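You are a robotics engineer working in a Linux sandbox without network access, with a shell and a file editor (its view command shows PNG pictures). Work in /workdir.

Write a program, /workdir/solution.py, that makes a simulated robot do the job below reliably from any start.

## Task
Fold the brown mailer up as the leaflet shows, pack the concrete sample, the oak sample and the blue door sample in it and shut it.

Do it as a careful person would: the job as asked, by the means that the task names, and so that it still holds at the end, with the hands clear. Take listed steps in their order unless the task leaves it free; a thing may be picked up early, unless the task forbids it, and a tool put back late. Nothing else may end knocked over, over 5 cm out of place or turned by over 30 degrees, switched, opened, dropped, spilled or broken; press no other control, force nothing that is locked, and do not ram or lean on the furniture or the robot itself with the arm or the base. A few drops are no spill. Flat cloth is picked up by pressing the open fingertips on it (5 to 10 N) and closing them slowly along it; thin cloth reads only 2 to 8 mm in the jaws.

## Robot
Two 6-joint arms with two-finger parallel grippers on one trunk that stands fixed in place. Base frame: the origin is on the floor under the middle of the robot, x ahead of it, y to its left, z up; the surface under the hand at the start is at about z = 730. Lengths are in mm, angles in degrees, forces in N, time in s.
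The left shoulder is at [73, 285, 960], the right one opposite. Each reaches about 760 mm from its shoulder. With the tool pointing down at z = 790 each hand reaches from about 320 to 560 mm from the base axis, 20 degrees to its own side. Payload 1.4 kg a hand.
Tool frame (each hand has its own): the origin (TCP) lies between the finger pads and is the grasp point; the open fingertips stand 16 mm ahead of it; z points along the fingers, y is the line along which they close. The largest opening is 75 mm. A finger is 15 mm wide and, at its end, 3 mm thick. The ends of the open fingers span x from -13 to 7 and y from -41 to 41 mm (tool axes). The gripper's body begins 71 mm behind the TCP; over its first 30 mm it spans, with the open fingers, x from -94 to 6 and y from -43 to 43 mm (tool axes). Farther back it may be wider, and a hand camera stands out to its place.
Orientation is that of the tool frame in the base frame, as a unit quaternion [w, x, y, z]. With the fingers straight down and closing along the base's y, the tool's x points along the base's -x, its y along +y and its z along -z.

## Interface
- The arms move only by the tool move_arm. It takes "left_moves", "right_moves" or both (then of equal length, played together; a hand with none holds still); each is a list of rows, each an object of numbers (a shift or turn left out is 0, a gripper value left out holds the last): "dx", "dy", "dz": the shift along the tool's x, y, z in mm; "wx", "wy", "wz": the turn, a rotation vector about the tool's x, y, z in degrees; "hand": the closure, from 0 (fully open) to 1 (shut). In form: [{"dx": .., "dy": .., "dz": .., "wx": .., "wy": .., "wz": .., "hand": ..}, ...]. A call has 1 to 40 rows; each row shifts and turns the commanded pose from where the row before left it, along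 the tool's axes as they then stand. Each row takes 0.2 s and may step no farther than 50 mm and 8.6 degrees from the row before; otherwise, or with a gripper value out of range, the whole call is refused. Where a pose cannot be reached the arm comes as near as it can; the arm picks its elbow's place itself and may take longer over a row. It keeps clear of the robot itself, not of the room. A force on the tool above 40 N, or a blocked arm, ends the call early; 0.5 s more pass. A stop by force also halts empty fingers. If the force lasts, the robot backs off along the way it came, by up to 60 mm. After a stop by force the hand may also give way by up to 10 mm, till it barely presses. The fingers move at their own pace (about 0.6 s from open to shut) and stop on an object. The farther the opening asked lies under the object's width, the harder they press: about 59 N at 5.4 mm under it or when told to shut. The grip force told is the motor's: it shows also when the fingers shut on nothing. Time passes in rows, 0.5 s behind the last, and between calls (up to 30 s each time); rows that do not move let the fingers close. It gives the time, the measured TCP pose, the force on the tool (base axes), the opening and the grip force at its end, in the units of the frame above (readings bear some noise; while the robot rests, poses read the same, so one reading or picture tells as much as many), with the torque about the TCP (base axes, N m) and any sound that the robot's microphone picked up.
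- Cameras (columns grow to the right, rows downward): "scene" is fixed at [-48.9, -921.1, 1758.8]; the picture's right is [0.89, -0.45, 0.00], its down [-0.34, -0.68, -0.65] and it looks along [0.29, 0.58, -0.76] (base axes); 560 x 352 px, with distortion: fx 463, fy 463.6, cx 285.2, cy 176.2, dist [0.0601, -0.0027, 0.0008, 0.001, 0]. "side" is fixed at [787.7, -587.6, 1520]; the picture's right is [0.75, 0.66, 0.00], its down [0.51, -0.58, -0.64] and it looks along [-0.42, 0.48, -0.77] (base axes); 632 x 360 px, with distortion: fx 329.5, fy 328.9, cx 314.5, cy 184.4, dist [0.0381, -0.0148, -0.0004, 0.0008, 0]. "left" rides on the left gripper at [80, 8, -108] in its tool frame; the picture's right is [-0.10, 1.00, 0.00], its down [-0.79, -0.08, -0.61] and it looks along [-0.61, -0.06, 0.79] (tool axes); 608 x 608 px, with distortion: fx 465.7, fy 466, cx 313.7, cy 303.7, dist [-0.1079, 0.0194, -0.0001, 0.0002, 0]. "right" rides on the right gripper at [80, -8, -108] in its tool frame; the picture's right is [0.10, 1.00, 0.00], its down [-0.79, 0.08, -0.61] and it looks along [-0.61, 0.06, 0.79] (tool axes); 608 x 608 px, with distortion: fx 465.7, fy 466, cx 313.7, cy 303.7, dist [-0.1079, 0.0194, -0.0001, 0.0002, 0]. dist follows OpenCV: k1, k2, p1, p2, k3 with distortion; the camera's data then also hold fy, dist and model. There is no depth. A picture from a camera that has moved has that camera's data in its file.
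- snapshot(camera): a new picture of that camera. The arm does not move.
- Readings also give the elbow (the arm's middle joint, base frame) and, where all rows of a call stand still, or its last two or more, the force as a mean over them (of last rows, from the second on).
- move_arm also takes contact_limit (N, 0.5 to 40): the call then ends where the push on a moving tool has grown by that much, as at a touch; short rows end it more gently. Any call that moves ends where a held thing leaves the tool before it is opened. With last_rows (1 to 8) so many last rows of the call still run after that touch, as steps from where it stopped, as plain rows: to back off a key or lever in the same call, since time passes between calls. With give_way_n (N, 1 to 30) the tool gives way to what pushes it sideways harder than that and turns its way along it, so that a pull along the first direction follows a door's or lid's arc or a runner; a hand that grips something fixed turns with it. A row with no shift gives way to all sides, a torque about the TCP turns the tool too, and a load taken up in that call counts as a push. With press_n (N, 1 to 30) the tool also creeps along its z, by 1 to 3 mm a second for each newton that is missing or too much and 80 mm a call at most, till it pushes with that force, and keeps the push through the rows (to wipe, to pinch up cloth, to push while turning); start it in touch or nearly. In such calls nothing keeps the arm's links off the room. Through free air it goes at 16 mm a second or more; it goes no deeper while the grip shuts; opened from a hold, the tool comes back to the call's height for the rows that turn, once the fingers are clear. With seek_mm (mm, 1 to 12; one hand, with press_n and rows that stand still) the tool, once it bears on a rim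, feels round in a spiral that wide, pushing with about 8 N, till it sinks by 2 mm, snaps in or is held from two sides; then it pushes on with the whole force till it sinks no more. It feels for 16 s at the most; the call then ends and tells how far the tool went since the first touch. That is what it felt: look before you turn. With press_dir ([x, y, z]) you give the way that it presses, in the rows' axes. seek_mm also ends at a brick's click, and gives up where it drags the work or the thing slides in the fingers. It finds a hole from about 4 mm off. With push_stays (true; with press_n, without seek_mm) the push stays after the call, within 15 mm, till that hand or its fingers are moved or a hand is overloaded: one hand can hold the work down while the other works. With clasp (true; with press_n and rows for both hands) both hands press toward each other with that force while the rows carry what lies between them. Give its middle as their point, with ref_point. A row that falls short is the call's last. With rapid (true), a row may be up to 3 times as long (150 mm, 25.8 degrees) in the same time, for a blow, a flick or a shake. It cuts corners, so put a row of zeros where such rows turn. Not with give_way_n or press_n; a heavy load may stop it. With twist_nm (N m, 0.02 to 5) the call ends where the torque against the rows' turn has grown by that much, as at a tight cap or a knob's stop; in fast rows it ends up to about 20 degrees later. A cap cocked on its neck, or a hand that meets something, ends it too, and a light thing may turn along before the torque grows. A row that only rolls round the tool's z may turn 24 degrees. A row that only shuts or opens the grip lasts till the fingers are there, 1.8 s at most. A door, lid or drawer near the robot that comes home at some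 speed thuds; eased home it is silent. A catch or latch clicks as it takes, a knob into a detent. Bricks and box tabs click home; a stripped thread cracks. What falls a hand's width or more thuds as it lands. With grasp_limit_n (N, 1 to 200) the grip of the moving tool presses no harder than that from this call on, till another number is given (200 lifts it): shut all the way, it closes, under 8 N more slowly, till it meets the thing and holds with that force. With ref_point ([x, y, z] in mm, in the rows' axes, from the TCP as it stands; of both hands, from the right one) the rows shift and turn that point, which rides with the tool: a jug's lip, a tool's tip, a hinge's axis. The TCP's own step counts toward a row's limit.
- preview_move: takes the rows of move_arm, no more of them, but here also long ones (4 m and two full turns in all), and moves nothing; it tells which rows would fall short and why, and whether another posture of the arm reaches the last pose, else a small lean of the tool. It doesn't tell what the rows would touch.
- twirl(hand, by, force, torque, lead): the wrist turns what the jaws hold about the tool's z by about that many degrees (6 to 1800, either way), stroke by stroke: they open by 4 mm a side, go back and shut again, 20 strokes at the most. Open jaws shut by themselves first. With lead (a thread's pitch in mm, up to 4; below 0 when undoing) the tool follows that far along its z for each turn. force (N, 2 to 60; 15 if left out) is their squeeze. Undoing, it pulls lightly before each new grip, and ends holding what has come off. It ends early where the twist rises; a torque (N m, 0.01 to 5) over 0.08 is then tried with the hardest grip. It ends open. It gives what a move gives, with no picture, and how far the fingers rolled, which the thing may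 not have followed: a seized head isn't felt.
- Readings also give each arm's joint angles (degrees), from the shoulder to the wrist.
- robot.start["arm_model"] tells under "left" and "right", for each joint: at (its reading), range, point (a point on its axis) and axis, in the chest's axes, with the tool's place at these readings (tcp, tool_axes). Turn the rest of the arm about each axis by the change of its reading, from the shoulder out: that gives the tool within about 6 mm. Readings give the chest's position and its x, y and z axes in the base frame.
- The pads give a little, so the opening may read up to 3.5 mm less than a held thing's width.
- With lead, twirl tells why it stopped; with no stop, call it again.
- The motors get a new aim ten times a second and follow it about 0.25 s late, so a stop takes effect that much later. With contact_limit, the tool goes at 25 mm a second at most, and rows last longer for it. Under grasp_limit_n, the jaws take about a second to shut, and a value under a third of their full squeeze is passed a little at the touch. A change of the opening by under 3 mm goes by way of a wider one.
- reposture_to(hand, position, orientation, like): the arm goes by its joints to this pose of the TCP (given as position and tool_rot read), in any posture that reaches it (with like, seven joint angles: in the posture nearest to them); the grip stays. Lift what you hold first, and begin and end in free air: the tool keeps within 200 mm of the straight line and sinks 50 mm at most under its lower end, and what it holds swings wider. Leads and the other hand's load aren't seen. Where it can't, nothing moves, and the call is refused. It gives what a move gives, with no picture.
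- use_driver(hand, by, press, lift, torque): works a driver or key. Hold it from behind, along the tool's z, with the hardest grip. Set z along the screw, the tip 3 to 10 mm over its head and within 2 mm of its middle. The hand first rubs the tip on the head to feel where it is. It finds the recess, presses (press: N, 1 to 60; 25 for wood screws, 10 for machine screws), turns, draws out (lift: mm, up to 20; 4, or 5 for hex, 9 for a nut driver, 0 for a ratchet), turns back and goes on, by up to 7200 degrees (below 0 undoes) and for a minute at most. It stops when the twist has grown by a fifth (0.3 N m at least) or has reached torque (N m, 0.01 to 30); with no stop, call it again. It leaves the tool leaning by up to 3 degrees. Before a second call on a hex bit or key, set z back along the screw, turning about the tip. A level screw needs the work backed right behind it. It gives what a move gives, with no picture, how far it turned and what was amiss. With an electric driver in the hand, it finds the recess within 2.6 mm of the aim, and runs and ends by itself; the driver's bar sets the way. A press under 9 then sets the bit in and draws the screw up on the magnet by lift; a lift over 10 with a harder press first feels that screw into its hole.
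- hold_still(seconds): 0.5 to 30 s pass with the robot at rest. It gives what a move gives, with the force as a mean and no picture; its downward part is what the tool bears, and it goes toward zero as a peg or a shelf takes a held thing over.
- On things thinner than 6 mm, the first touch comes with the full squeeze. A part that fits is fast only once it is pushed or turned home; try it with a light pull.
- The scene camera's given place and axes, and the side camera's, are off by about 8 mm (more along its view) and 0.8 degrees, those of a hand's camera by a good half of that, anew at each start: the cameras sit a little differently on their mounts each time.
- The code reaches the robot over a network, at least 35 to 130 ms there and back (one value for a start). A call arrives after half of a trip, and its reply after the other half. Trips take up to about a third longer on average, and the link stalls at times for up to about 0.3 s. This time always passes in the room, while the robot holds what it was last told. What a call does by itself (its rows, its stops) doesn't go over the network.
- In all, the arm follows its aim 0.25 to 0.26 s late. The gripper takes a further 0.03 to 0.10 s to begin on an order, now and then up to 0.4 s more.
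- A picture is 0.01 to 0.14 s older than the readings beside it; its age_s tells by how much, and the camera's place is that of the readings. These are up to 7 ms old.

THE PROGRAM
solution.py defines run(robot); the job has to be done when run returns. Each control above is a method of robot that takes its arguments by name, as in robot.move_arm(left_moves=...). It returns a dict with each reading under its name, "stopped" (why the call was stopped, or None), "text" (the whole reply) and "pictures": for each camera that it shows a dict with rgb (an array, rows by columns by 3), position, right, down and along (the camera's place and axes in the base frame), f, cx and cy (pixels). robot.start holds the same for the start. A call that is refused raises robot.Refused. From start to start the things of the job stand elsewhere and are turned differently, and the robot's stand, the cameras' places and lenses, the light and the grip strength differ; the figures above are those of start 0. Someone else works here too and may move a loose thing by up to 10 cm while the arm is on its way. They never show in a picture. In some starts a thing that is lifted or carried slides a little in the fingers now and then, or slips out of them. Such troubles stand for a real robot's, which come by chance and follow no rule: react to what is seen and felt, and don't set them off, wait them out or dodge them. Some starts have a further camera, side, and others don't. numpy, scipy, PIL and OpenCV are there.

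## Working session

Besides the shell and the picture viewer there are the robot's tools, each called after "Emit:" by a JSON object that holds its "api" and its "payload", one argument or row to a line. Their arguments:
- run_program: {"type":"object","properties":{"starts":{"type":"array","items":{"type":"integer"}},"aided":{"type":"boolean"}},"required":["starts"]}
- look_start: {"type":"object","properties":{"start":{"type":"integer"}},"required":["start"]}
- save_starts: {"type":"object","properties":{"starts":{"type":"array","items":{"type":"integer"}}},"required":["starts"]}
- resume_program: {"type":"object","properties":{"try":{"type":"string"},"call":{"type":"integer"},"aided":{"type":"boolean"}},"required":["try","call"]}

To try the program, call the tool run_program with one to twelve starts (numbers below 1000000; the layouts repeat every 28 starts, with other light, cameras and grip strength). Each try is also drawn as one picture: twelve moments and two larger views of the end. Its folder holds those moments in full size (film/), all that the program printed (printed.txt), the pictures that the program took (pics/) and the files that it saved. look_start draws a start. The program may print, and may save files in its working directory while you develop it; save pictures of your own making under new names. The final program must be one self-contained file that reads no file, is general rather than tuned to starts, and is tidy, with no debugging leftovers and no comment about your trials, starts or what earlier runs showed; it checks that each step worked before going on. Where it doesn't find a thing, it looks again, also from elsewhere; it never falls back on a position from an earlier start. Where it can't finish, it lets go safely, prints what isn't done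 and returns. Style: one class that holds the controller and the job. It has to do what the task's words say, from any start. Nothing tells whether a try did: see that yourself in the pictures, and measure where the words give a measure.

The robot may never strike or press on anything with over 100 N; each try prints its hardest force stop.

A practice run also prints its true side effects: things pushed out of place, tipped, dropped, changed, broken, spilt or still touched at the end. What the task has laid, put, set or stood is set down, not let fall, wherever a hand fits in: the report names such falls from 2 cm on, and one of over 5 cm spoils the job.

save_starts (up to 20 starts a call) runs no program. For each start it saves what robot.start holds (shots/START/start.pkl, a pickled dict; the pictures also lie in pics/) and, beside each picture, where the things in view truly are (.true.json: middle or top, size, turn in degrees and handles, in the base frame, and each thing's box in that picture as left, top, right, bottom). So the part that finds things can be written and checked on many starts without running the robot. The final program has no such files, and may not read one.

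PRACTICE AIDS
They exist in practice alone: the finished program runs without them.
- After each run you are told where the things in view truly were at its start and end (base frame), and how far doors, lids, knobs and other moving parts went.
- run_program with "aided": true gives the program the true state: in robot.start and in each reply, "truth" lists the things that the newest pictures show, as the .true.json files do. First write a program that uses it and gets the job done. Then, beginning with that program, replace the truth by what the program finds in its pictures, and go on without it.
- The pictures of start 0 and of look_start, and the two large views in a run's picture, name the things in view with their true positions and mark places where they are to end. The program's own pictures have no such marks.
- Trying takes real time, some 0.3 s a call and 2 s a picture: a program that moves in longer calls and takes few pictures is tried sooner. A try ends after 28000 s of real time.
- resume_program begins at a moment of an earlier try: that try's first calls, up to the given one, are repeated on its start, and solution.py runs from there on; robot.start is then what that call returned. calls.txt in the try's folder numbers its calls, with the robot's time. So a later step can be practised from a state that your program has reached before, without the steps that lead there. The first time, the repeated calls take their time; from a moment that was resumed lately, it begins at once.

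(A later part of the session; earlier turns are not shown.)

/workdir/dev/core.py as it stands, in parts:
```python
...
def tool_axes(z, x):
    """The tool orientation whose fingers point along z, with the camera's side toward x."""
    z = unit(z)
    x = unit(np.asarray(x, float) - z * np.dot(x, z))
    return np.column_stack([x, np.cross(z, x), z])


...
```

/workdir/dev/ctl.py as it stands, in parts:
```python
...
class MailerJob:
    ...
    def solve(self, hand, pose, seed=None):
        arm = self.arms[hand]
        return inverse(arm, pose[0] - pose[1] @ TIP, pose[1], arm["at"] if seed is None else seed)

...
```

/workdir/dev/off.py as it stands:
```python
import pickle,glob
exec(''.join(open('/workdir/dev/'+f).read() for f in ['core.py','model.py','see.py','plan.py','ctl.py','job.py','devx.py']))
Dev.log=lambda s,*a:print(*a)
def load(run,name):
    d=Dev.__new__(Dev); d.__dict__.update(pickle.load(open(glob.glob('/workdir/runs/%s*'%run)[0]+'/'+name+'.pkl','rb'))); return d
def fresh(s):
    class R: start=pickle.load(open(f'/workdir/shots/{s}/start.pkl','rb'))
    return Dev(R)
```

```bash
cd /workdir/runs; awk '/MARK placed/,/STEP bring the lid down/' 068_start38/log.txt | cut -c1-150; for d in 068_*; do echo == $d; grep -E " inside " $d/log.txt | tail -2| cut -c1-200; done
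```

```text
979 MARK placed {'Lw': 0, 'Lbe': 90, 'Li': 97, 'Lt': 82, 'Lo': 90, 'front': 86, 'lid': -2, 'Lfe': 90, 'Rfe': 90, 'back': 86, 'tuck': 14, 'Rw': 0, 'Rbe
981    drag>press_on>fly l(-1 63 128) e(3 1 -1) F(-2 2 0) w0  
984    gather>drag>press_on l(-2 59 20) e(2 -3 1) F(2 -2 4) w0 box(4 3 -3) tilt2 lid=-14 back=84 
985    gather>drag l(-0 43 19) e(4 -6 -0) F(-3 2 4) w0 box(6 -2 -3) lid=-11 
987    gather>drag>lift_off l(-5 48 117) e(-1 -1 -2) F(2 -3 -2) w0 lid=-2 tuck=67 
990    look>park>watch_from l(-123 176 319) e(-1 1 -3) F(1 -1 0) w75 tuck=66 
990 LOOK 33 [398.6 -43.3  -2.2] off [-1.7  2.2 -0.8] n [4.5 5.8 7.6] front=86-14 back=84+2 tuck=66-49
998    drag>press_on>fly r(-5 -62 131) e(-1 0 2) F(-3 -2 0) w0 box(-2 2 -1) tuck=84 
1000    gather>drag>press_on r(4 -53 19) e(8 9 0) F(-0 -1 3) w0 tilt1 lid=-6 
1002    gather>drag r(1 -43 19) e(5 6 0) F(-2 -2 4) w0 lid=-9 
1004    gather>drag>lift_off r(-3 -49 118) e(1 0 -1) F(-0 0 -0) w0 lid=-3 tuck=69 
1006    look>park>watch_from r(-106 -271 327) e(1 -6 1) F(0 1 1) w75 tuck=57 
1007 LOOK 34 [398.4 -42.4  -2.5] off [-1.5  2.4 -0.5] n [2.8] front=86+0 back=84+1 tuck=57-40
1007 inside con[  3.  -56.9  11. ]/5/0 oak[20.2 54.1 11. ]/-4/0 blu[23.   0.2 11. ]/0/0
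1010      
1010 MARK packed {'Lw': 0, 'Lbe': 90, 'Li': 97, 'Lt': 82, 'Lo': 90, 'front': 86, 'lid': -3, 'Lfe': 90, 'Rfe': 90, 'back': 84, 'tuck': 57, 'Rw': 0, 'Rb
1010 STEP fold the left wing in
1012    fold_wing>grip_tuck>fly r(51 -66 279) e(-0 -2 0) F(-2 -2 -0) w75  
1014    fold_wing>grip_tuck r(74 -66 232) e(-2 -2 2) F(1 0 1) w75  
1015    fold_wing>grip_tuck>glide r(66 -65 225) e(-1 -1 -0) F(3 2 1) w14 lid=-6 tuck=51 
1016    fold_wing>grip_tuck r(71 -64 229) e(4 -0 4) F(1 1 2) w2 lid=-5 tuck=39 
1017    fold_wing>grip_tuck r(82 -63 223) e(4 1 0) F(-1 -3 6) w2 lid=-11 tuck=46 
1022    fold_wing>fly l(102 177 154) e(-3 -2 1) F(2 0 1) w0 lid=-12 tuck=47 
1024    fold_wing l(104 139 134) e(-1 -1 -0) F(2 -0 -1) w0 Lw=1 
1028    fold_wing>follow l(67 49 137) e(-6 2 -5) F(-2 1 1) w0 Lw=155 
1029    fold_wing l(73 51 140) e(1 4 -2) F(0 -0 -0) w0 Lw=160 lid=-11 
1031    fold_wing>follow l(37 113 151) e(-0 0 1) F(-3 1 -0) w0 Lw=84 lid=-12 
1033    fold_wing>lift_off l(26 145 213) e(-0 -0 2) F(-0 -0 -3) w0  
1034    fold_wing>let_go r(81 -64 225) e(4 -0 3) F(3 3 4) w2 lid=-11 tuck=45 
1035    fold_wing>let_go r(81 -65 226) e(4 -1 3) F(0 0 1) w30 lid=-6 tuck=47 
1037    fold_wing>let_go>lift_off r(37 -64 304) e(2 -0 -4) F(-1 -1 -1) w30 lid=-3 tuck=57 
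1039    look>park>watch_from r(-106 -268 327) e(1 -1 1) F(1 -0 0) w75  
1044    look>park>watch_from l(-137 172 322) e(-1 -1 -0) F(-1 1 -3) w75  
1045 LOOK 35 [397.3 -42.4  -2.4] off [-0.4  2.4 -0.6] n [0.1] Lw=84+3 front=86+1 lid=-3-2 back=84+2 tuck=57+1
1045 STEP fold the right wing in
1049    fold_wing>grip_tuck>fly l(33 62 269) e(-0 -2 0) F(-3 2 -1) w75 box(-0 2 -1)  
1050    fold_wing>grip_tuck l(56 65 221) e(-1 1 2) F(-1 0 0) w75  
1052    fold_wing>grip_tuck>glide l(67 64 225) e(-1 0 0) F(-3 1 -1) w14 lid=-6 tuck=51 
1052    fold_wing>grip_tuck l(72 63 229) e(4 -1 5) F(1 -1 3) w2 lid=-5 tuck=39 
1054    fold_wing>grip_tuck l(83 61 223) e(6 -3 0) F(-1 2 6) w2 lid=-12 tuck=46 
1058    fold_wing>fly r(104 -179 155) e(-1 0 1) F(1 -1 0) w0 tuck=47 
1059    fold_wing r(106 -140 135) e(1 -0 1) F(2 0 1) w0 tuck=48 
1063    fold_wing>follow r(68 -49 138) e(-4 -2 -4) F(-1 -1 0) w0 Rw=158 
1064    fold_wing r(75 -51 142) e(3 -4 -0) F(-3 -1 -0) w0 tuck=47 Rw=163 
1066    fold_wing>follow r(38 -112 152) e(0 0 1) F(-3 1 -1) w0 tuck=48 Rw=85 
1068    fold_wing>lift_off r(27 -144 211) e(0 1 -1) F(0 1 -1) w0  
1069    fold_wing>let_go l(83 63 227) e(5 -1 4) F(-1 1 1) w2 lid=-11 tuck=45 
1070    fold_wing>let_go l(78 65 225) e(1 1 2) F(-1 1 -0) w30 lid=-5 tuck=48 
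1071    fold_wing>let_go>lift_off l(37 63 308) e(1 -1 0) F(-1 3 -2) w30 lid=-3 tuck=57 
1074    look>park>watch_from l(-135 174 322) e(-0 1 1) F(2 -1 1) w75  
1078    look>park>watch_from r(-104 -267 325) e(1 -1 -1) F(1 1 1) w75  
1079 LOOK 36 [397.6 -41.7  -2.5] off [-0.6  1.7 -0.5] n [0.] Lw=84+3 front=86+1 lid=-3-3 back=84+3 tuck=57+1 Rw=85+2
1082      
1082 MARK wings {'Lw': 84, 'Lbe': 90, 'Li': 97, 'Lt': 82, 'Lo': 90, 'front': 86, 'lid': -3, 'Lfe': 90, 'Rfe': 90, 'back': 84, 'tuck': 57, 'Rw': 85, 'R
1083      
1083 MARK bent {'Lw': 84, 'Lbe': 90, 'Li': 97, 'Lt': 82, 'Lo': 90, 'front': 86, 'lid': -3, 'Lfe': 90, 'Rfe': 90, 'back': 84, 'tuck': 57, 'Rw': 85, 'Rb
1083 STEP shut the lid
1083 STEP bring the lid down
== 068_start28
== 068_start32
956 inside con[  1. -60.  11.]/3/0 oak[ 2. 61. 11.]/-3/0 blu[ 3.  2. 11.]/-1/0
987 inside con[  1. -59.  11.]/3/0 oak[ 2.1 53.  11. ]/-2/0 blu[ 3.   2.1 11. ]/-1/0
== 068_start33
1080 inside con[  4. -62.  11.]/5/0 oak[ 2. 59. 11.]/-5/0 blu[ 1. -2. 11.]/1/0
1110 inside con[  4.  -59.1  11. ]/6/0 oak[19.  59.7 11. ]/-5/0 blu[17.  -1.3 11. ]/1/0
== 068_start38
974 inside con[  3. -59.  11.]/5/0 oak[ 0.9 63.  11. ]/-4/0 blu[ 3.   1.1 11. ]/0/0
1007 inside con[  3.  -56.9  11. ]/5/0 oak[20.2 54.1 11. ]/-4/0 blu[23.   0.2 11. ]/0/0
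== 068_start40
958 inside con[  4. -59.  11.]/6/0 oak[ 1. 61. 11.]/-4/0 blu[ 2.  1. 11.]/0/0
997 inside con[  5.  -57.2  11. ]/7/0 oak[19.2 61.4 11. ]/-5/0 blu[21.1  1.3 11. ]/0/0
== 068_start48
== 068_start50
== 068_start52
939 inside con[  3. -57.  11.]/6/0 oak[ 2. 64. 11.]/-4/0 blu[ 3.  2. 11.]/0/0
970 inside con[  2. -58.  11.]/6/0 oak[ 0.1 55.  11. ]/-4/0 blu[ 2.   1.1 11. ]/0/0
== 068_start54
876 inside con[ -1. -61.  11.]/5/0 oak[-1. 60. 11.]/-4/0 blu[-3. -1. 11.]/0/0
907 inside con[ -2. -59.  11.]/5/0 oak[-2. 51. 11.]/-4/0 blu[-3. -1. 11.]/0/0
== 068_start55
972 inside con[  3. -58.  11.]/5/0 oak[ 4.9 63.1 11. ]/-6/0 blu[-1.  1. 11.]/0/0
1002 inside con[  2. -58.  11.]/4/0 oak[ 4.1 54.1 11. ]/-6/0 blu[-1. -0. 11.]/0/0
== 068_start65
943 inside con[ -2. -59.  11.]/3/0 oak[-12.  62.  11.]/2/0 blu[ 0.  1. 11.]/-1/0
972 inside con[ -3. -54.  11.]/3/0 oak[-12.  52.  11.]/2/0 blu[ 0.  2. 11.]/-1/0
== 068_start67
1025 inside con[ -2. -62.  11.]/4/0 oak[ 3. 59. 11.]/-5/0 blu[ 2. -2. 11.]/0/0
1057 inside con[ -2. -60.  11.]/3/0 oak[ 4.1 49.1 11. ]/-6/0 blu[ 2. -2. 11.]/-1/0
```

```bash
cd /workdir/runs; awk '/MARK bent/,0' 068_start38/log.txt | grep -E "shut_lid|LOOK" | cut -c1-130 | sed 's/shut_lid>//; s/steer>//' | head -19; for s in 54 32 52 65 67 55; do echo == $s; awk '/MARK bent/,0' 068_start$s/log.txt | grep -E "shut_lid.* r\(|press_lid r| gap" | cut -c1-110 | sed 's/shut_lid>//; s/steer>//' | sed -n '5,16p'; done
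```

```text
1092    fly l(94 28 65) e(-1 0 3) F(0 1 2) w0  
1095    shut_lid l(69 28 22) e(2 -0 0) F(4 -1 -2) w0 box(-3 2 0)  
1098    fly r(73 -3 266) e(-0 -3 -0) F(-4 -3 -2) w41  
1099    shut_lid r(72 -1 232) e(-1 -1 -0) F(2 2 1) w41 tuck=62 Rw=84 
1102    glide r(13 -0 202) e(2 -0 -1) F(-1 -3 -1) w56 lid=1 tuck=74 
1104    glide r(-5 -0 168) e(3 -0 2) F(2 2 3) w53 lid=8 tuck=110 
1106    glide r(-17 2 135) e(1 2 -1) F(0 -0 -0) w37 lid=0 tuck=75 
1107    glide r(-24 0 120) e(-4 0 -1) F(-0 -1 1) w39 tuck=74 
1108    glide r(-29 -0 100) e(-7 -0 -3) F(-2 -4 0) w47  
1109    glide r(-32 -2 88) e(-11 -2 -3) F(-2 -2 -1) w59  
1110    glide r(-29 -1 84) e(-8 -1 -2) F(-1 -1 0) w66  
1112    glide r(-36 1 82) e(-2 1 -1) F(-2 -1 -1) w75  
1113    glide r(-44 -0 70) e(-10 -0 -5) F(0 1 1) w75  
1114    shut_lid r(-38 2 65) e(-4 2 -11) F(-1 -2 0) w75  
1121    shut_lid r(-35 -0 135) e(-2 -0 -2) F(-1 -2 -2) w75 Lw=83 tuck=67 
1123    lift_off l(73 89 52) e(-0 -0 -3) F(0 0 -0) w0 tuck=66 
1134 LOOK 37 [393.3 -42.7  -1.5] off [ 0.6  3.7 -0.5] n [0.] Lw=83+4 front=86+2 lid=-2-4 back=84+3 tuck=57+2
1142    fly l(95 28 64) e(0 0 2) F(-4 1 1) w0 box(1 4 -1)  
1145    shut_lid l(69 27 22) e(1 -1 -0) F(4 1 -1) w0 box(-1 3 0) lid=-1 
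== 54
1046    glide r(-23 -2 135) e(-5 -2 -1) F(-1 -0 1) w38 lid=44 tuck=109 stopped (right hand): th
1047    glide r(-28 -3 121) e(-7 -3 -0) F(-2 -2 2) w42 lid=52 tuck=108 
1048    glide r(-22 -2 103) e(-0 -2 -0) F(-3 -1 4) w48 lid=59 tuck=118 
1050    glide r(-28 -1 87) e(-7 -1 -5) F(-5 -3 3) w60 lid=75 tuck=100 
1051    glide r(-25 -0 82) e(-4 -0 -3) F(-3 -1 4) w66 lid=79 tuck=98 
1052    glide r(-26 2 83) e(7 2 -1) F(1 -0 3) w75 lid=80 tuck=97 
1053    glide r(-33 2 72) e(1 2 -4) F(-0 -2 11) w75 box(-2 4 1) lid=91 tuck=88 
1054    shut_lid r(-32 0 73) e(2 0 -3) F(-1 -2 6) w75  
1062    shut_lid r(-39 -5 137) e(-5 -5 1) F(0 1 -0) w75  
1082    close_lid>press_lid r(-43 0 71) e(-3 0 -5) F(2 3 12) w0  
1089    close_lid>press_lid r(-42 0 73) e(-3 0 -3) F(-0 0 -0) w0  
1089 gap -2.7075316665449236
== 32
1122    glide r(-23 -3 133) e(-5 -3 -3) F(-3 1 5) w37 box(0 -1 1) lid=46 tuck=108 
1123    glide r(-22 -1 121) e(-1 -1 -0) F(-3 -1 4) w39 lid=51 tuck=118 
1125    glide r(-18 1 103) e(3 1 0) F(-3 -3 4) w46 lid=58 tuck=124 
1127    glide r(-25 2 89) e(-4 2 -2) F(1 3 4) w60 lid=71 tuck=107 
1128    glide r(-28 2 82) e(-7 2 -3) F(-2 -0 4) w66 front=86 lid=80 tuck=97 
1130    glide r(-31 2 82) e(2 2 -2) F(-1 -2 3) w75 lid=83 tuck=95 
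1131    glide r(-37 2 73) e(-3 2 -3) F(1 0 10) w75 lid=91 tuck=88 
1131    shut_lid r(-33 2 73) e(1 2 -3) F(-2 -0 12) w75  
1139    shut_lid r(-35 -1 135) e(-1 -1 -2) F(1 -0 -2) w75  
1161    close_lid>press_lid r(-42 1 72) e(-2 1 -4) F(-3 -2 9) w0  
1168    close_lid>press_lid r(-40 1 73) e(-1 1 -3) F(-0 -1 -1) w0  
1168 gap -2.651945492823188
== 52
1102    glide r(-23 -2 136) e(-5 -1 0) F(-3 -0 6) w38 lid=43 tuck=109 
1103    glide r(-19 -1 121) e(1 -1 0) F(-3 1 4) w40 lid=49 tuck=123 
1104    glide r(-19 1 102) e(2 1 -1) F(-3 -2 4) w52 lid=57 tuck=121 
1106    glide r(-27 2 88) e(-6 2 -3) F(-2 -2 5) w64 lid=72 tuck=104 
1106    glide r(-29 1 82) e(-8 1 -3) F(0 1 4) w66 lid=79 tuck=98 
1108    glide r(-31 1 82) e(2 1 -2) F(2 3 2) w75 lid=83 tuck=95 
1109    glide r(-36 2 74) e(-2 2 -2) F(3 1 10) w75 lid=91 tuck=88 
1110    shut_lid r(-33 2 73) e(1 2 -3) F(-2 -1 12) w75  
1118    shut_lid r(-33 0 135) e(0 0 -2) F(1 0 -1) w75  
1138    close_lid>press_lid r(-41 1 72) e(-2 1 -4) F(1 2 12) w0  
1145    close_lid>press_lid r(-39 -0 74) e(-0 -0 -2) F(-1 -2 -0) w0  
1145 gap -1.8784764475657312
== 65
1106    glide r(-22 -2 134) e(-4 -2 -2) F(-4 -3 4) w37 lid=44 tuck=112 
1107    glide r(-20 -1 121) e(1 -1 0) F(-3 -0 6) w39 lid=49 tuck=122 
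1109    glide r(-21 -0 104) e(0 -0 0) F(-2 -1 5) w48 lid=58 tuck=120 
1111    glide r(-28 0 87) e(-8 0 -5) F(1 1 4) w60 lid=74 tuck=103 
1112    glide r(-30 1 82) e(-9 1 -3) F(-4 -2 4) w66 lid=80 tuck=97 
1113    glide r(-31 0 82) e(2 0 -2) F(-3 -1 2) w75 lid=82 tuck=96 
1114    glide r(-35 2 74) e(-1 2 -2) F(3 1 10) w75 lid=91 tuck=88 
1115    shut_lid r(-33 2 73) e(1 2 -3) F(-2 -1 8) w75  
1122    shut_lid r(-36 -1 135) e(-2 -1 -2) F(-1 -1 -1) w75  
1144    close_lid>press_lid r(-41 2 72) e(-1 2 -4) F(1 1 11) w0  
1151    close_lid>press_lid r(-40 2 74) e(-1 2 -2) F(2 0 0) w0  
1151 gap -2.2575155170076187
== 67
1193    glide r(-22 -1 134) e(-4 -1 -2) F(-2 1 5) w38 lid=45 tuck=110 
1194    glide r(-21 -2 121) e(-0 -2 1) F(-3 0 4) w36 lid=51 tuck=122 
1195    glide r(-19 -0 101) e(3 -0 -2) F(-4 -3 4) w51 lid=58 
1196    glide r(-25 1 90) e(-4 1 -2) F(-2 -3 5) w60 lid=70 tuck=109 
1197    glide r(-30 2 83) e(-9 2 -2) F(-0 -2 3) w66 lid=79 tuck=98 
1199    glide r(-34 2 81) e(-0 2 -3) F(-3 -3 3) w75 lid=85 tuck=94 
1200    glide r(-38 2 74) e(-4 2 -2) F(1 0 10) w75 lid=91 tuck=88 
1201    shut_lid r(-35 1 73) e(-1 1 -3) F(-3 1 13) w75  
1208    shut_lid r(-34 0 135) e(-0 0 -2) F(-1 -0 -0) w75  
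1231    close_lid>press_lid r(-41 1 72) e(-1 1 -4) F(1 2 10) w0  
1238    close_lid>press_lid r(-40 1 74) e(-1 1 -2) F(-2 -2 -0) w0  
1238 gap -2.227978663059389
== 55
1157    glide r(-25 -3 133) e(-7 -3 -3) F(-3 -0 5) w38 lid=46 Rw=92 tuck=107 
1158    glide r(-20 -1 122) e(0 -1 1) F(-2 -1 4) w39 box(-1 3 1) lid=50 tuck=120 
1159    glide r(-17 1 104) e(4 1 0) F(-3 -2 5) w48 lid=56 tuck=125 
1160    glide r(-25 2 89) e(-4 2 -3) F(-2 -1 6) w60 lid=71 tuck=109 
1161    glide r(-29 3 81) e(-8 3 -5) F(-3 -2 4) w66 lid=82 tuck=96 
1162    glide r(-32 3 82) e(2 3 -2) F(-1 -1 2) w75 lid=83 tuck=95 
1164    glide r(-37 3 74) e(-3 3 -2) F(4 2 11) w75 lid=91 tuck=88 
1164    shut_lid r(-33 2 73) e(0 2 -3) F(1 4 13) w75  
1172    shut_lid r(-35 -1 137) e(-1 -1 -0) F(1 1 0) w75  
1194    close_lid>press_lid r(-41 2 72) e(-2 2 -4) F(2 2 13) w0  
1201    close_lid>press_lid r(-40 0 73) e(-0 0 -2) F(-1 0 1) w0  
1201 gap -2.34025973860048
```

```bash
cd /workdir/runs; grep -E "blank|sight" 068_start48/log.txt | grep -v ">" | cut -c1-200; echo; awk '/MARK sighted/,0' 068_start28/log.txt | cut -c1-260 | grep -v find_samples | head -120
```

```text
8 blank [ 260. -370. -130.] 1.11
8 sight left 149
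8 sight right 0
21 sight left 164
24 sight left 279
27 sight left 200
30 sight left 186
33 sight left 185
44 sight right 155
50 sight right 0
50 sight right 0
50 sight right 0
50 sight right 0
50 sight left 151
50 sight right 0
50 sights [7, 1] [0.3 0.6 1.2 1.  1.4 1.3 1.4 1.2 0.2 0.7] [ 250.3 -348.6 -130.5] [ 251.  -348.5 -130.5]
50 blank [ 260. -370. -130.] 1.11
50 sight left 151
50 sight right 0
67 sight left 233
69 sight left 218
73 sight left 152
76 sight left 179
80 sight left 150
85 sight right 124
88 sight right 155
93 sight right 0
93 sight right 0
93 sight right 0
93 sight left 150
93 sight right 0
93 sights [7, 2] [0.7 0.8 0.9 2.4 2.  1.3 2.3 1.4 0.4 0.5 0.5] [ 249.8 -346.9 -130.7] [ 249.8 -346.4 -130.6]
93 blank [ 260. -370. -130.] 1.11
93 sight left 150
93 sight right 0
109 sight left 134
112 sight left 156
115 sight left 166
118 sight left 187
121 sight left 144
130 sight right 150
133 sight right 157
138 sight right 0
138 sight right 0
138 sight right 0
138 sight left 150
138 sight right 0
138 sights [7, 2] [0.2 0.5 1.3 1.3 1.6 1.2 2.  1.6 0.4 0.5 1. ] [ 248.9 -347.9 -130.8] [ 248.4 -348.2 -130.8]
138 blank [ 260. -370. -130.] 1.11

65 MARK sighted {'Li': 0, 'Lt': 0, 'Lo': 0, 'Lfe': 0, 'Lbe': 0, 'front': 0, 'Lw': 0, 'back': 0, 'Ro': 0, 'Rfe': 0, 'lid': 0, 'Rbe': 0, 'tuck': 0, 'Rw': 0, 'Rt': 0}
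79 SAMPLES | concrete 5,1/-0 0.94 0.38 0.37 | oak 6,2/-0 0.87 0.35 0.31 | blue 4,-0/-0 0.85 0.37
79 aside oak [539.  193.5  28.5] 54 (0, 28, 0) [360.  210.  -16.7]
93    grasp>close_look>fly l(201 492 87) e(0 -1 2) F(2 -1 1) w69  
93 close oak [539.  192.5  28.5] 6,0/-0 0.79
94    transfer>grasp l(237 512 30) e(-1 0 0) F(-3 1 1) w69  
95    transfer>grasp l(238 512 7) e(-0 0 1) F(-0 -0 1) w69  
97    transfer>grasp l(237 511 7) e(-0 -0 1) F(-0 0 2) w47  
100    set_aside>transfer l(59 528 45) e(-0 1 -1) F(3 -1 -2) w47  
100    transfer>set_sample_down l(58 527 18) e(-1 0 0) F(0 -0 1) w47  
102    transfer>set_sample_down l(59 527 7) e(-0 0 1) F(-4 1 10) w47  
103    transfer>set_sample_down l(59 526 6) e(-0 -0 0) F(-1 -0 1) w52  
104    clear_one>set_aside l(59 526 35) e(0 -0 -1) F(-0 -0 -2) w52  
105    set_aside>close_look>fly l(20 538 86) e(2 -1 0) F(2 -0 -1) w69  
105 close oak [362.  208.  -16.7] 7,0/-1 0.91
105 aside blue [245.  -21.5  24.8] 9 (180, 28, 0) [ 456.   220.  -191.4]
110    grasp>close_look>fly l(-22 312 86) e(1 -0 1) F(-2 3 0) w69  
110 close blue [244.  -20.5  24.8] 3,0/-0 0.90
111    transfer>grasp l(-61 295 30) e(1 -0 0) F(0 1 0) w69  
112    transfer>grasp l(-62 296 7) e(-0 1 1) F(-0 0 1) w69  
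114    transfer>grasp l(-63 296 7) e(-1 0 1) F(-1 1 2) w47  
119    set_aside>transfer l(154 537 46) e(-1 -0 -0) F(-1 -0 -1) w47  
120    transfer>set_sample_down l(153 536 18) e(-2 -1 -0) F(-0 -0 1) w47  
122    transfer>set_sample_down l(154 537 7) e(-1 0 1) F(-2 0 8) w47  
123    transfer>set_sample_down l(156 537 7) e(1 -0 1) F(-2 -0 2) w52  
124    clear_one>set_aside l(154 537 35) e(-1 0 -1) F(2 -1 -1) w52  
125    set_aside>close_look>fly l(115 545 85) e(1 -0 -0) F(3 -1 -1) w69  
125 close blue [ 457.5  218.  -192.2] 6,1/-1 0.79
125 aside concrete [243.   82.   31.5] 8 (180, 14, -9) [ 552.   190.  -192.6]
131    grasp>close_look>fly l(-37 398 93) e(0 0 1) F(-0 1 1) w69  
131 close concrete [241.5  82.   31.5] 4,1/-0 0.95
133 STOP a pose was out of reach left hand out of reach, approached as far as the arm can: row 3 (row 3: the arm would meet the robot's body; short by 6.0 mm and 0.0 degrees)
134    transfer>grasp l(-61 398 35) e(-0 0 -0) F(0 0 -0) w69  
134    prepare>despite_trouble l(-61 397 35) e(0 -0 -0) F(0 1 0) w69  
136    prepare>despite_trouble l(-61 398 135) e(0 -0 -1) F(0 -0 -2) w69  
139    look>park>watch_from l(-30 443 335) e(0 -1 -0) F(-0 -1 0) w75  
140 LOOK 1 [ 303.4 -318.5   -0. ] off [-4.4 -0.5  0. ] n [0.] 
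155 SAMPLES | concrete 4,0/-1 0.79 0.35 0.23 | oak 5,0/-0 0.85 0.32 0.32 | blue 6,1/2 0.84 0.32
155 nudge concrete [209. 158.  33.] [ 47.6 -27.5   0. ] [np.float64(38.47815650213828), np.float64(48.08897443004365)]
172    drag>press_on>fly l(-66 492 72) e(0 0 1) F(0 -0 2) w0  
174    nudge>drag>press_on l(-86 474 19) e(1 1 1) F(1 1 14) w0  
177    set_aside>nudge>drag l(-41 446 20) e(-7 4 2) F(1 0 4) w0  
178    nudge>drag>lift_off l(-18 458 62) e(-1 0 0) F(-0 1 -0) w0  
194 SAMPLES | concrete 4,1/1 0.95 0.40 0.37 | oak 5,1/1 0.82 0.36 0.33 | blue 6,2/-0 0.81 0.37
194 aside concrete [243.5 138.   30.8] 8 (180, 14, -9) [ 552.   190.  -192.6]
205    grasp>close_look>fly l(-38 455 92) e(-1 1 0) F(-3 2 -0) w69  
205 close concrete [242.5 139.   29.2] 4,2/-1 0.96
207 STOP a pose was out of reach left hand out of reach, approached as far as the arm can: row 3 (row 3: the arm would meet the robot's body; short by 4.0 mm and 0.0 degrees)
207    transfer>grasp l(-61 457 35) e(0 0 0) F(-0 0 1) w69  
208    prepare>despite_trouble l(-61 457 35) e(0 0 0) F(-0 0 1) w69  
210    prepare>despite_trouble l(-61 457 134) e(-0 1 -1) F(-0 -1 -1) w69  
213    look>park>watch_from l(-31 445 335) e(-0 -0 -1) F(-1 0 -1) w75  
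214 LOOK 2 [ 303.3 -318.6   -0. ] off [-4.3 -0.4  0. ] n [0.] 
229 SAMPLES | concrete 4,1/0 0.95 0.38 0.38 | oak 5,1/-0 0.84 0.33 0.32 | blue 6,1/0 0.84 0.37
229 aside concrete [243.5 138.   30. ] 8 (180, 14, -9) [ 552.   190.  -192.6]
241    grasp>close_look>fly l(-38 455 93) e(-1 1 1) F(-1 -1 1) w69  
241 close concrete [242.5 139.   30. ] 4,2/0 0.95
242 STOP a pose was out of reach left hand out of reach, approached as far as the arm can: row 3 (row 3: the arm would meet the robot's body; short by 6.0 mm and 0.0 degrees)
243    transfer>grasp l(-61 456 36) e(1 0 0) F(-0 0 0) w69  
244    prepare>despite_trouble l(-61 456 36) e(1 0 0) F(0 0 1) w69  
245    prepare>despite_trouble l(-62 457 135) e(-0 1 -1) F(-0 -0 -2) w69  
249    look>park>watch_from l(-30 444 335) e(0 -1 0) F(-1 -0 -1) w75  
250 LOOK 3 [ 303.5 -318.8   -0. ] off [-4.5 -0.2  0. ] n [0.1] 
265 SAMPLES | concrete 4,2/0 0.96 0.43 0.38 | oak 6,1/-0 0.84 0.44 0.32 | blue 5,0/0 0.83 0.37
265 nudge concrete [243.5 138.5  30. ] [27.5 47.6  0. ] [np.float64(49.58410964569802), np.float64(43.8121167894069)]
280    drag>press_on>fly l(-34 483 71) e(0 -0 1) F(0 0 1) w0  
282    nudge>drag>press_on l(-54 465 20) e(2 1 2) F(2 0 10) w0  
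285    set_aside>nudge>drag l(-30 515 20) e(-5 -2 2) F(-2 -1 4) w0  
286    nudge>drag>lift_off l(-8 532 61) e(-0 -1 -0) F(0 -1 -2) w0  
301 SAMPLES | concrete 4,1/-1 0.96 0.40 0.32 | oak 6,1/-0 0.84 0.55 0.33 | blue 6,2/1 0.84 0.37
301 aside concrete [262.5 180.   30. ] 12 (0, 0, 9) [456.  310.    1.4]
318    grasp>close_look>fly l(-31 487 97) e(0 -1 2) F(0 0 1) w69  
318 close concrete [262.5 180.   30.8] 4,1/-0 0.98
320    transfer>grasp l(-39 500 31) e(-1 -0 1) F(-1 0 1) w69  
321    transfer>grasp l(-38 500 8) e(0 -1 2) F(-1 -0 6) w69  
322    transfer>grasp l(-39 500 7) e(-1 -0 1) F(-1 1 5) w48  
325    set_aside>transfer l(156 628 45) e(1 -0 -1) F(-3 -1 -2) w48  
326    transfer>set_sample_down l(157 629 18) e(1 -0 -0) F(-1 -0 -1) w48  
328    transfer>set_sample_down l(156 628 7) e(1 -1 1) F(-4 -0 5) w48  
328    transfer>set_sample_down l(155 629 7) e(-0 -0 1) F(-1 0 1) w51  
330    clear_one>set_aside l(155 629 34) e(-1 0 -2) F(-0 0 -0) w51  
331    set_aside>close_look>fly l(156 614 93) e(0 -1 -2) F(2 0 -1) w70  
331 close concrete [458.5 307.    1.4] 6,1/0 0.98
334    look>park>watch_from l(-29 446 335) e(1 0 0) F(-0 1 -1) w75  
334 LOOK 4 [ 303.  -318.9   -0. ] off [-4.  -0.1  0. ] n [0.] 
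336      
336 MARK cleared {'Li': 0, 'Lt': 0, 'Lo': 0, 'Lfe': 0, 'Lbe': 0, 'front': 0, 'Lw': 0, 'back': 0, 'Ro': 0, 'Rfe': 0, 'lid': 0, 'Rbe': 0, 'tuck': 0, 'Rw': 0, 'Rt': 0}
336 STEP move the mailer
336 slide [ 303.  -318.9   -0. ] 20 20 [array([ 40., 240.,   5.]), array([  60., -140.,    5.])]
340    drag>press_on>fly l(39 241 67) e(-0 0 2) F(3 -3 -0) w0  
343    drag>press_on>fly r(58 -140 66) e(-2 0 1) F(-2 1 0) w0  
345    slide_blank>drag>press_on l(40 241 2) e(-0 1 -3) F(-2 3 12) w0 r(60 -140 4) e(-0 0 -1) F(2 -1 15) w0  
350    slide_blank>drag l(76 419 1) e(6 -15 -4) F(-1 -2 8) w0 r(87 52 4) e(-3 -2 -1) F(-1 -0 14) w0 box(8 150 4)  
352    slide_blank>drag>lift_off l(69 433 54) e(-1 -1 -1) F(0 -0 -1) w0 r(90 53 54) e(0 -1 -1) F(1 -0 -1) w0  
354    look>park>watch_from l(-57 271 335) e(0 -0 -0) F(1 -0 0) w75 box(-19 -24 4)  
358    look>park>watch_from r(-43 -158 338) e(1 1 -1) F(-0 -0 -2) w75  
358 LOOK 5 [ 315.3 -168.3    3.5] off [-4.4 -0.4  0.5] n [0.] 
358 STEP move the mailer
358 slide [ 315.3 -168.3    3.5] 28 48 [array([40., 60.,  5.]), array([240., -80.,   5.])]
364    drag>press_on>fly l(35 67 66) e(-1 1 2) F(3 -3 0) w0 box(-4 -0 1)  
368    drag>press_on>fly r(228 -80 63) e(-4 0 -1) F(4 1 -1) w0  
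370    slide_blank>drag>press_on l(39 62 2) e(-1 2 -3) F(0 -2 16) w0 r(239 -79 -5) e(-1 1 -10) F(2 -1 -1) w0  
373 STOP stopped in row 12 (right hand): the force on the tool passed its limit at 45 N (the readings are from after the stop); the commanded pose is now the measured one
375    slide_blank>drag l(59 68 5) e(-1 -0 0) F(-0 -0 1) w0 r(264 -145 52) e(-1 0 -1) F(-4 1 0) w0 box(7 5 -2)  
376    withdraw>let_go l(59 68 5) e(-1 -0 0) F(0 -2 -0) w0  
377    withdraw>let_go l(59 67 6) e(-0 -1 1) F(-2 2 -0) w12  
378    withdraw>let_go>lift_off l(55 80 98) e(-1 -0 -2) F(1 -1 -1) w12  
379    withdraw>let_go r(265 -145 52) e(-0 0 -1) F(-1 0 0) w0  
380    withdraw>let_go r(265 -145 52) e(-0 0 -1) F(-2 -0 -1) w12  
382    withdraw>let_go>lift_off r(235 -151 142) e(1 -1 -1) F(4 -1 -0) w12  
384    look>park>watch_from r(-35 -133 340) e(2 -0 0) F(1 1 0) w75  
388    look>park>watch_from l(-23 297 334) e(1 -1 -1) F(1 -0 2) w75  
389 LOOK 6 [ 326.5 -162.3    1. ] off [-4.5 -0.6  0. ] n [0.] 
389 STEP move the mailer
389 slide [ 326.5 -162.3    1. ] 30 47 [array([20., 60.,  5.]), array([280., -60.,   5.])]
394    drag>press_on>fly l(16 66 66) e(-1 1 1) F(-2 4 0) w0 box(-5 -1 0)  
398    drag>press_on>fly r(261 -61 66) e(0 2 4) F(4 -0 0) w0  
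400    slide_blank>drag>press_on l(19 62 3) e(-1 2 -2) F(1 -2 13) w0 r(260 -63 -15) e(-20 -3 -20) F(-3 -1 2) w0  
403 STOP stopped in row 15 (right hand): the force on the tool passed its limit at 40 N (the readings are from after the stop); the commanded pose is now the measured one
405    slide_blank>drag l(59 77 6) e(0 -1 0) F(-3 1 -1) w0 r(198 -183 4) e(0 0 2) F(-3 1 -1) w0 box(12 15 -11)  
```

View /workdir/runs/068_start48/film.png

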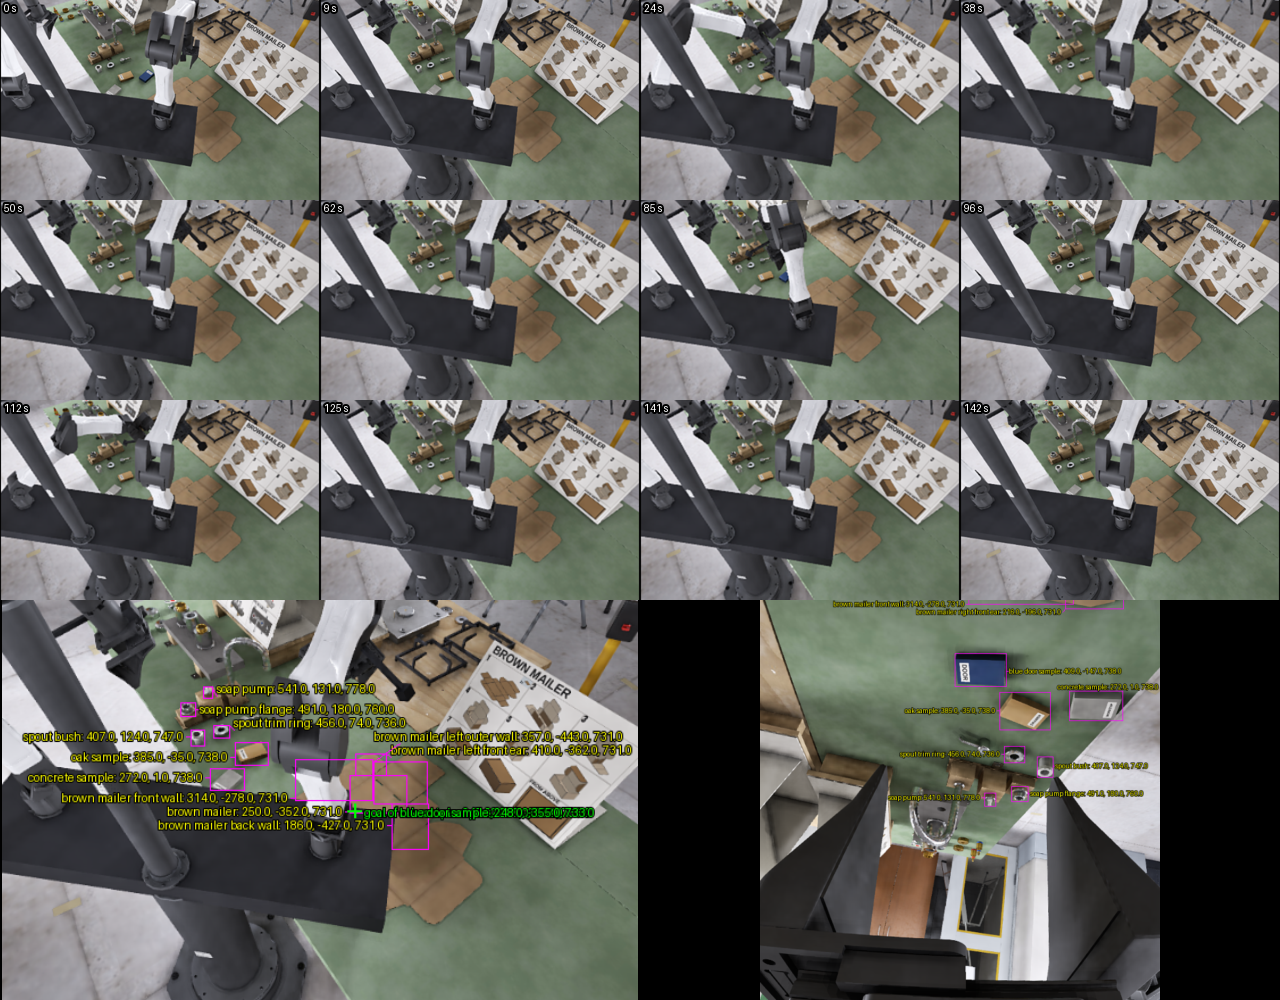

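```bash
cd /workdir/runs; grep -E " STOP |MISS|CROWDED" 068_*/log.txt | cut -c1-230; cd ../dev; cat > c.py <<'E'
exec(open('off.py').read())
d=load('068_start28','cleared'); print(d.arms['right']['error']); print(d.arms['left']['error'])
for r in range(400,621,20):
    o=[]
    for tilt in (0,8,16,24,32,40):
        t=np.radians(tilt); p=np.array([60+r,-300,735.]); T=tool_axes([np.sin(t),0,-np.cos(t)],[-1,0,0]); q,m=d.solve('right',(p,T)); o.append('%3.0f%s'%(q[2],'*' if m>1 else ' '))
    print(r,*o)
E
python c.py; awk '/^389 STEP/,0' ../runs/068_start28/log.txt | cut -c1-200 | tail -n +7 | head -30
```

```text
068_start28/log.txt:133 STOP a pose was out of reach left hand out of reach, approached as far as the arm can: row 3 (row 3: the arm would meet the robot's body; short by 6.0 mm and 0.0 degrees)
068_start28/log.txt:207 STOP a pose was out of reach left hand out of reach, approached as far as the arm can: row 3 (row 3: the arm would meet the robot's body; short by 4.0 mm and 0.0 degrees)
068_start28/log.txt:242 STOP a pose was out of reach left hand out of reach, approached as far as the arm can: row 3 (row 3: the arm would meet the robot's body; short by 6.0 mm and 0.0 degrees)
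068_start28/log.txt:373 STOP stopped in row 12 (right hand): the force on the tool passed its limit at 45 N (the readings are from after the stop); the commanded pose is now the measured one
068_start28/log.txt:403 STOP stopped in row 15 (right hand): the force on the tool passed its limit at 40 N (the readings are from after the stop); the commanded pose is now the measured one
068_start28/log.txt:410 MISS right [ 527. -340.  827.] 7.1 [-4. 79. 10. 86. 92.  2.]
068_start28/log.txt:419 STOP stopped in row 13 (right hand): the arm was blocked; the commanded pose is now the measured one
068_start28/log.txt:422 STOP stopped in row 2 (right hand): the arm was blocked; the commanded pose is now the measured one
068_start33/log.txt:104 STOP stopped in row 3 (left hand): the held thing left the tool; the commanded pose is now the measured one
068_start40/log.txt:1023 STOP a pose was out of reach right hand out of reach, approached as far as the arm can: row 1 (row 1: the arm can't take that pose from this posture; short by 0.0 mm and 3.0 degrees)
068_start50/log.txt:144 STOP stopped in row 2 (left hand): the force on the tool passed its limit at 46 N (the readings are from after the stop); the commanded pose is now the measured one
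068_start50/log.txt:148 STOP stopped in row 3 (left hand): the force on the tool passed its limit at 44 N (the readings are from after the stop); the commanded pose is now the measured one
068_start50/log.txt:150 STOP stopped in row 3 (left hand): the force on the tool passed its limit at 40 N (the readings are from after the stop); the commanded pose is now the measured one
068_start50/log.txt:154 STOP stopped in row 4 (left hand): the force on the tool passed its limit at 63 N (the readings are from after the stop); the commanded pose is now the measured one
068_start50/log.txt:156 STOP stopped in row 3 (left hand): the force on the tool passed its limit at 40 N (the readings are from after the stop); the commanded pose is now the measured one
068_start54/log.txt:389 MISS fly left [511.  45. 794.] 5.1 [21. 84.  9. 86. 80. 53.]
068_start55/log.txt:173 STOP stopped in row 21 (right hand): the force on the tool passed its limit at 40 N (the readings are from after the stop); the commanded pose is now the measured one
[  0.1  -0.7   0.5  -5.8  -1.2  -0.1   0.5  -0.4  -0.    0.1   2.4   6.   -0.1  -0.2   0.  -18.8  -2.8   3.9   0.    0.    0.    0.1   0.5   0.1]
[ 0.1  0.5 -0.1 -2.4  0.  -1.9  0.3 -0.1 -0.1  3.5  5.3 -9.1  0.3 -1.  -0.  -4.8  1.4  2.8  0.   0.   0.   0.4  0.5  0.1]
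400  75   89  101  112  122  131 
420  65   81   94  106  116  125 
440  54   73   87  100  111  120 
460  39   63   80   93  105  114 
480  23*  51   71   86   98  108 
500   4*  34   61   78   91  102 
520  29*  30*  49   69   84   96 
540   4*  28*  29   59   76   89 
560   5*   4*  28*  46   67   81 
580  11*  28*  28*  20   56   73 
600   9*  12*   4*  28*  42   63 
620   8*  10*  28*  28*   9*  51 
405    slide_blank>drag l(59 77 6) e(0 -1 0) F(-3 1 -1) w0 r(198 -183 4) e(0 0 2) F(-3 1 -1) w0 box(12 15 -11)  
406    withdraw>let_go l(59 77 6) e(0 -1 0) F(-1 2 -0) w0  
407    withdraw>let_go l(59 78 5) e(-0 -0 -0) F(1 -3 0) w12  
408    withdraw>let_go>lift_off l(51 87 98) e(-1 -0 -2) F(1 -1 -1) w12  
409    withdraw>let_go r(199 -183 3) e(1 0 1) F(-5 0 1) w0  
410    withdraw>let_go r(200 -183 2) e(2 0 0) F(5 -1 3) w12 box(11 18 -11)  
410 MISS right [ 527. -340.  827.] 7.1 [-4. 79. 10. 86. 92.  2.]
412    withdraw>let_go>lift_off r(236 -184 91) e(1 0 -1) F(1 -0 -2) w12  
415    look>park>watch_from l(-48 289 335) e(1 -1 -1) F(0 -1 1) w75  
419 STOP stopped in row 13 (right hand): the arm was blocked; the commanded pose is now the measured one
420    look>park>watch_from r(-32 -143 338) e(4 -0 -1) F(-1 0 -2) w74  
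422 STOP stopped in row 2 (right hand): the arm was blocked; the commanded pose is now the measured one
422    work>park>watch_from r(-46 -141 333) e(-1 0 -2) F(-0 1 -2) w74  
```

```bash
cd /workdir/runs; awk '/aside oak/,0' 068_start50/log.txt | cut -c1-200 | head -40
```

```text
125 aside oak [258.  202.5 132. ] 13 (180, 0, 0) [ 456.   310.  -178.5]
130    grasp>close_look>fly l(-371 102 95) e(1 -0 -1) F(1 0 -1) w69  
130 close oak [257.5 202.  132. ] 2,2/-1 0.84
132    transfer>grasp l(-371 101 31) e(1 -1 1) F(0 0 2) w69  
133    transfer>grasp l(-371 101 7) e(1 -1 1) F(1 0 1) w69  
134    transfer>grasp l(-372 101 6) e(0 -1 0) F(-1 -0 0) w47  
138    set_aside>transfer l(-333 326 46) e(1 -0 -0) F(-1 -3 0) w47  
139    transfer>set_sample_down l(-333 327 19) e(1 1 1) F(1 -0 0) w47  
140    transfer>set_sample_down l(-333 326 5) e(1 -1 -1) F(-2 -4 1) w47  
142    transfer>set_sample_down l(-334 326 6) e(0 0 -0) F(-0 0 0) w52  
143    clear_one>set_aside l(-333 327 35) e(1 0 -1) F(0 0 -1) w52  
144 STOP stopped in row 2 (left hand): the force on the tool passed its limit at 46 N (the readings are from after the stop); the commanded pose is now the measured one
145    set_aside>close_look>fly l(-330 316 58) e(1 -0 -2) F(-3 -2 -4) w70  
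146    prepare>despite_trouble l(-331 316 58) e(0 -1 -1) F(-4 -3 -4) w69  
148 STOP stopped in row 3 (left hand): the force on the tool passed its limit at 44 N (the readings are from after the stop); the commanded pose is now the measured one
148    prepare>despite_trouble l(-327 310 62) e(1 -1 -2) F(1 1 -3) w71  
150 STOP stopped in row 3 (left hand): the force on the tool passed its limit at 40 N (the readings are from after the stop); the commanded pose is now the measured one
150    look>park>watch_from l(-328 285 69) e(1 -0 -1) F(0 1 -2) w70  
151    withdraw>let_go l(-328 285 70) e(1 0 -1) F(1 1 -2) w70  
152    withdraw>let_go l(-328 285 69) e(0 -0 -1) F(-2 -2 -2) w75  
154 STOP stopped in row 4 (left hand): the force on the tool passed its limit at 63 N (the readings are from after the stop); the commanded pose is now the measured one
155    withdraw>let_go>lift_off l(-325 281 75) e(-0 -0 -1) F(-2 -2 -3) w75  
156 STOP stopped in row 3 (left hand): the force on the tool passed its limit at 40 N (the readings are from after the stop); the commanded pose is now the measured one
157    work>park>watch_from l(-321 269 83) e(0 -0 0) F(-0 0 1) w75  
```

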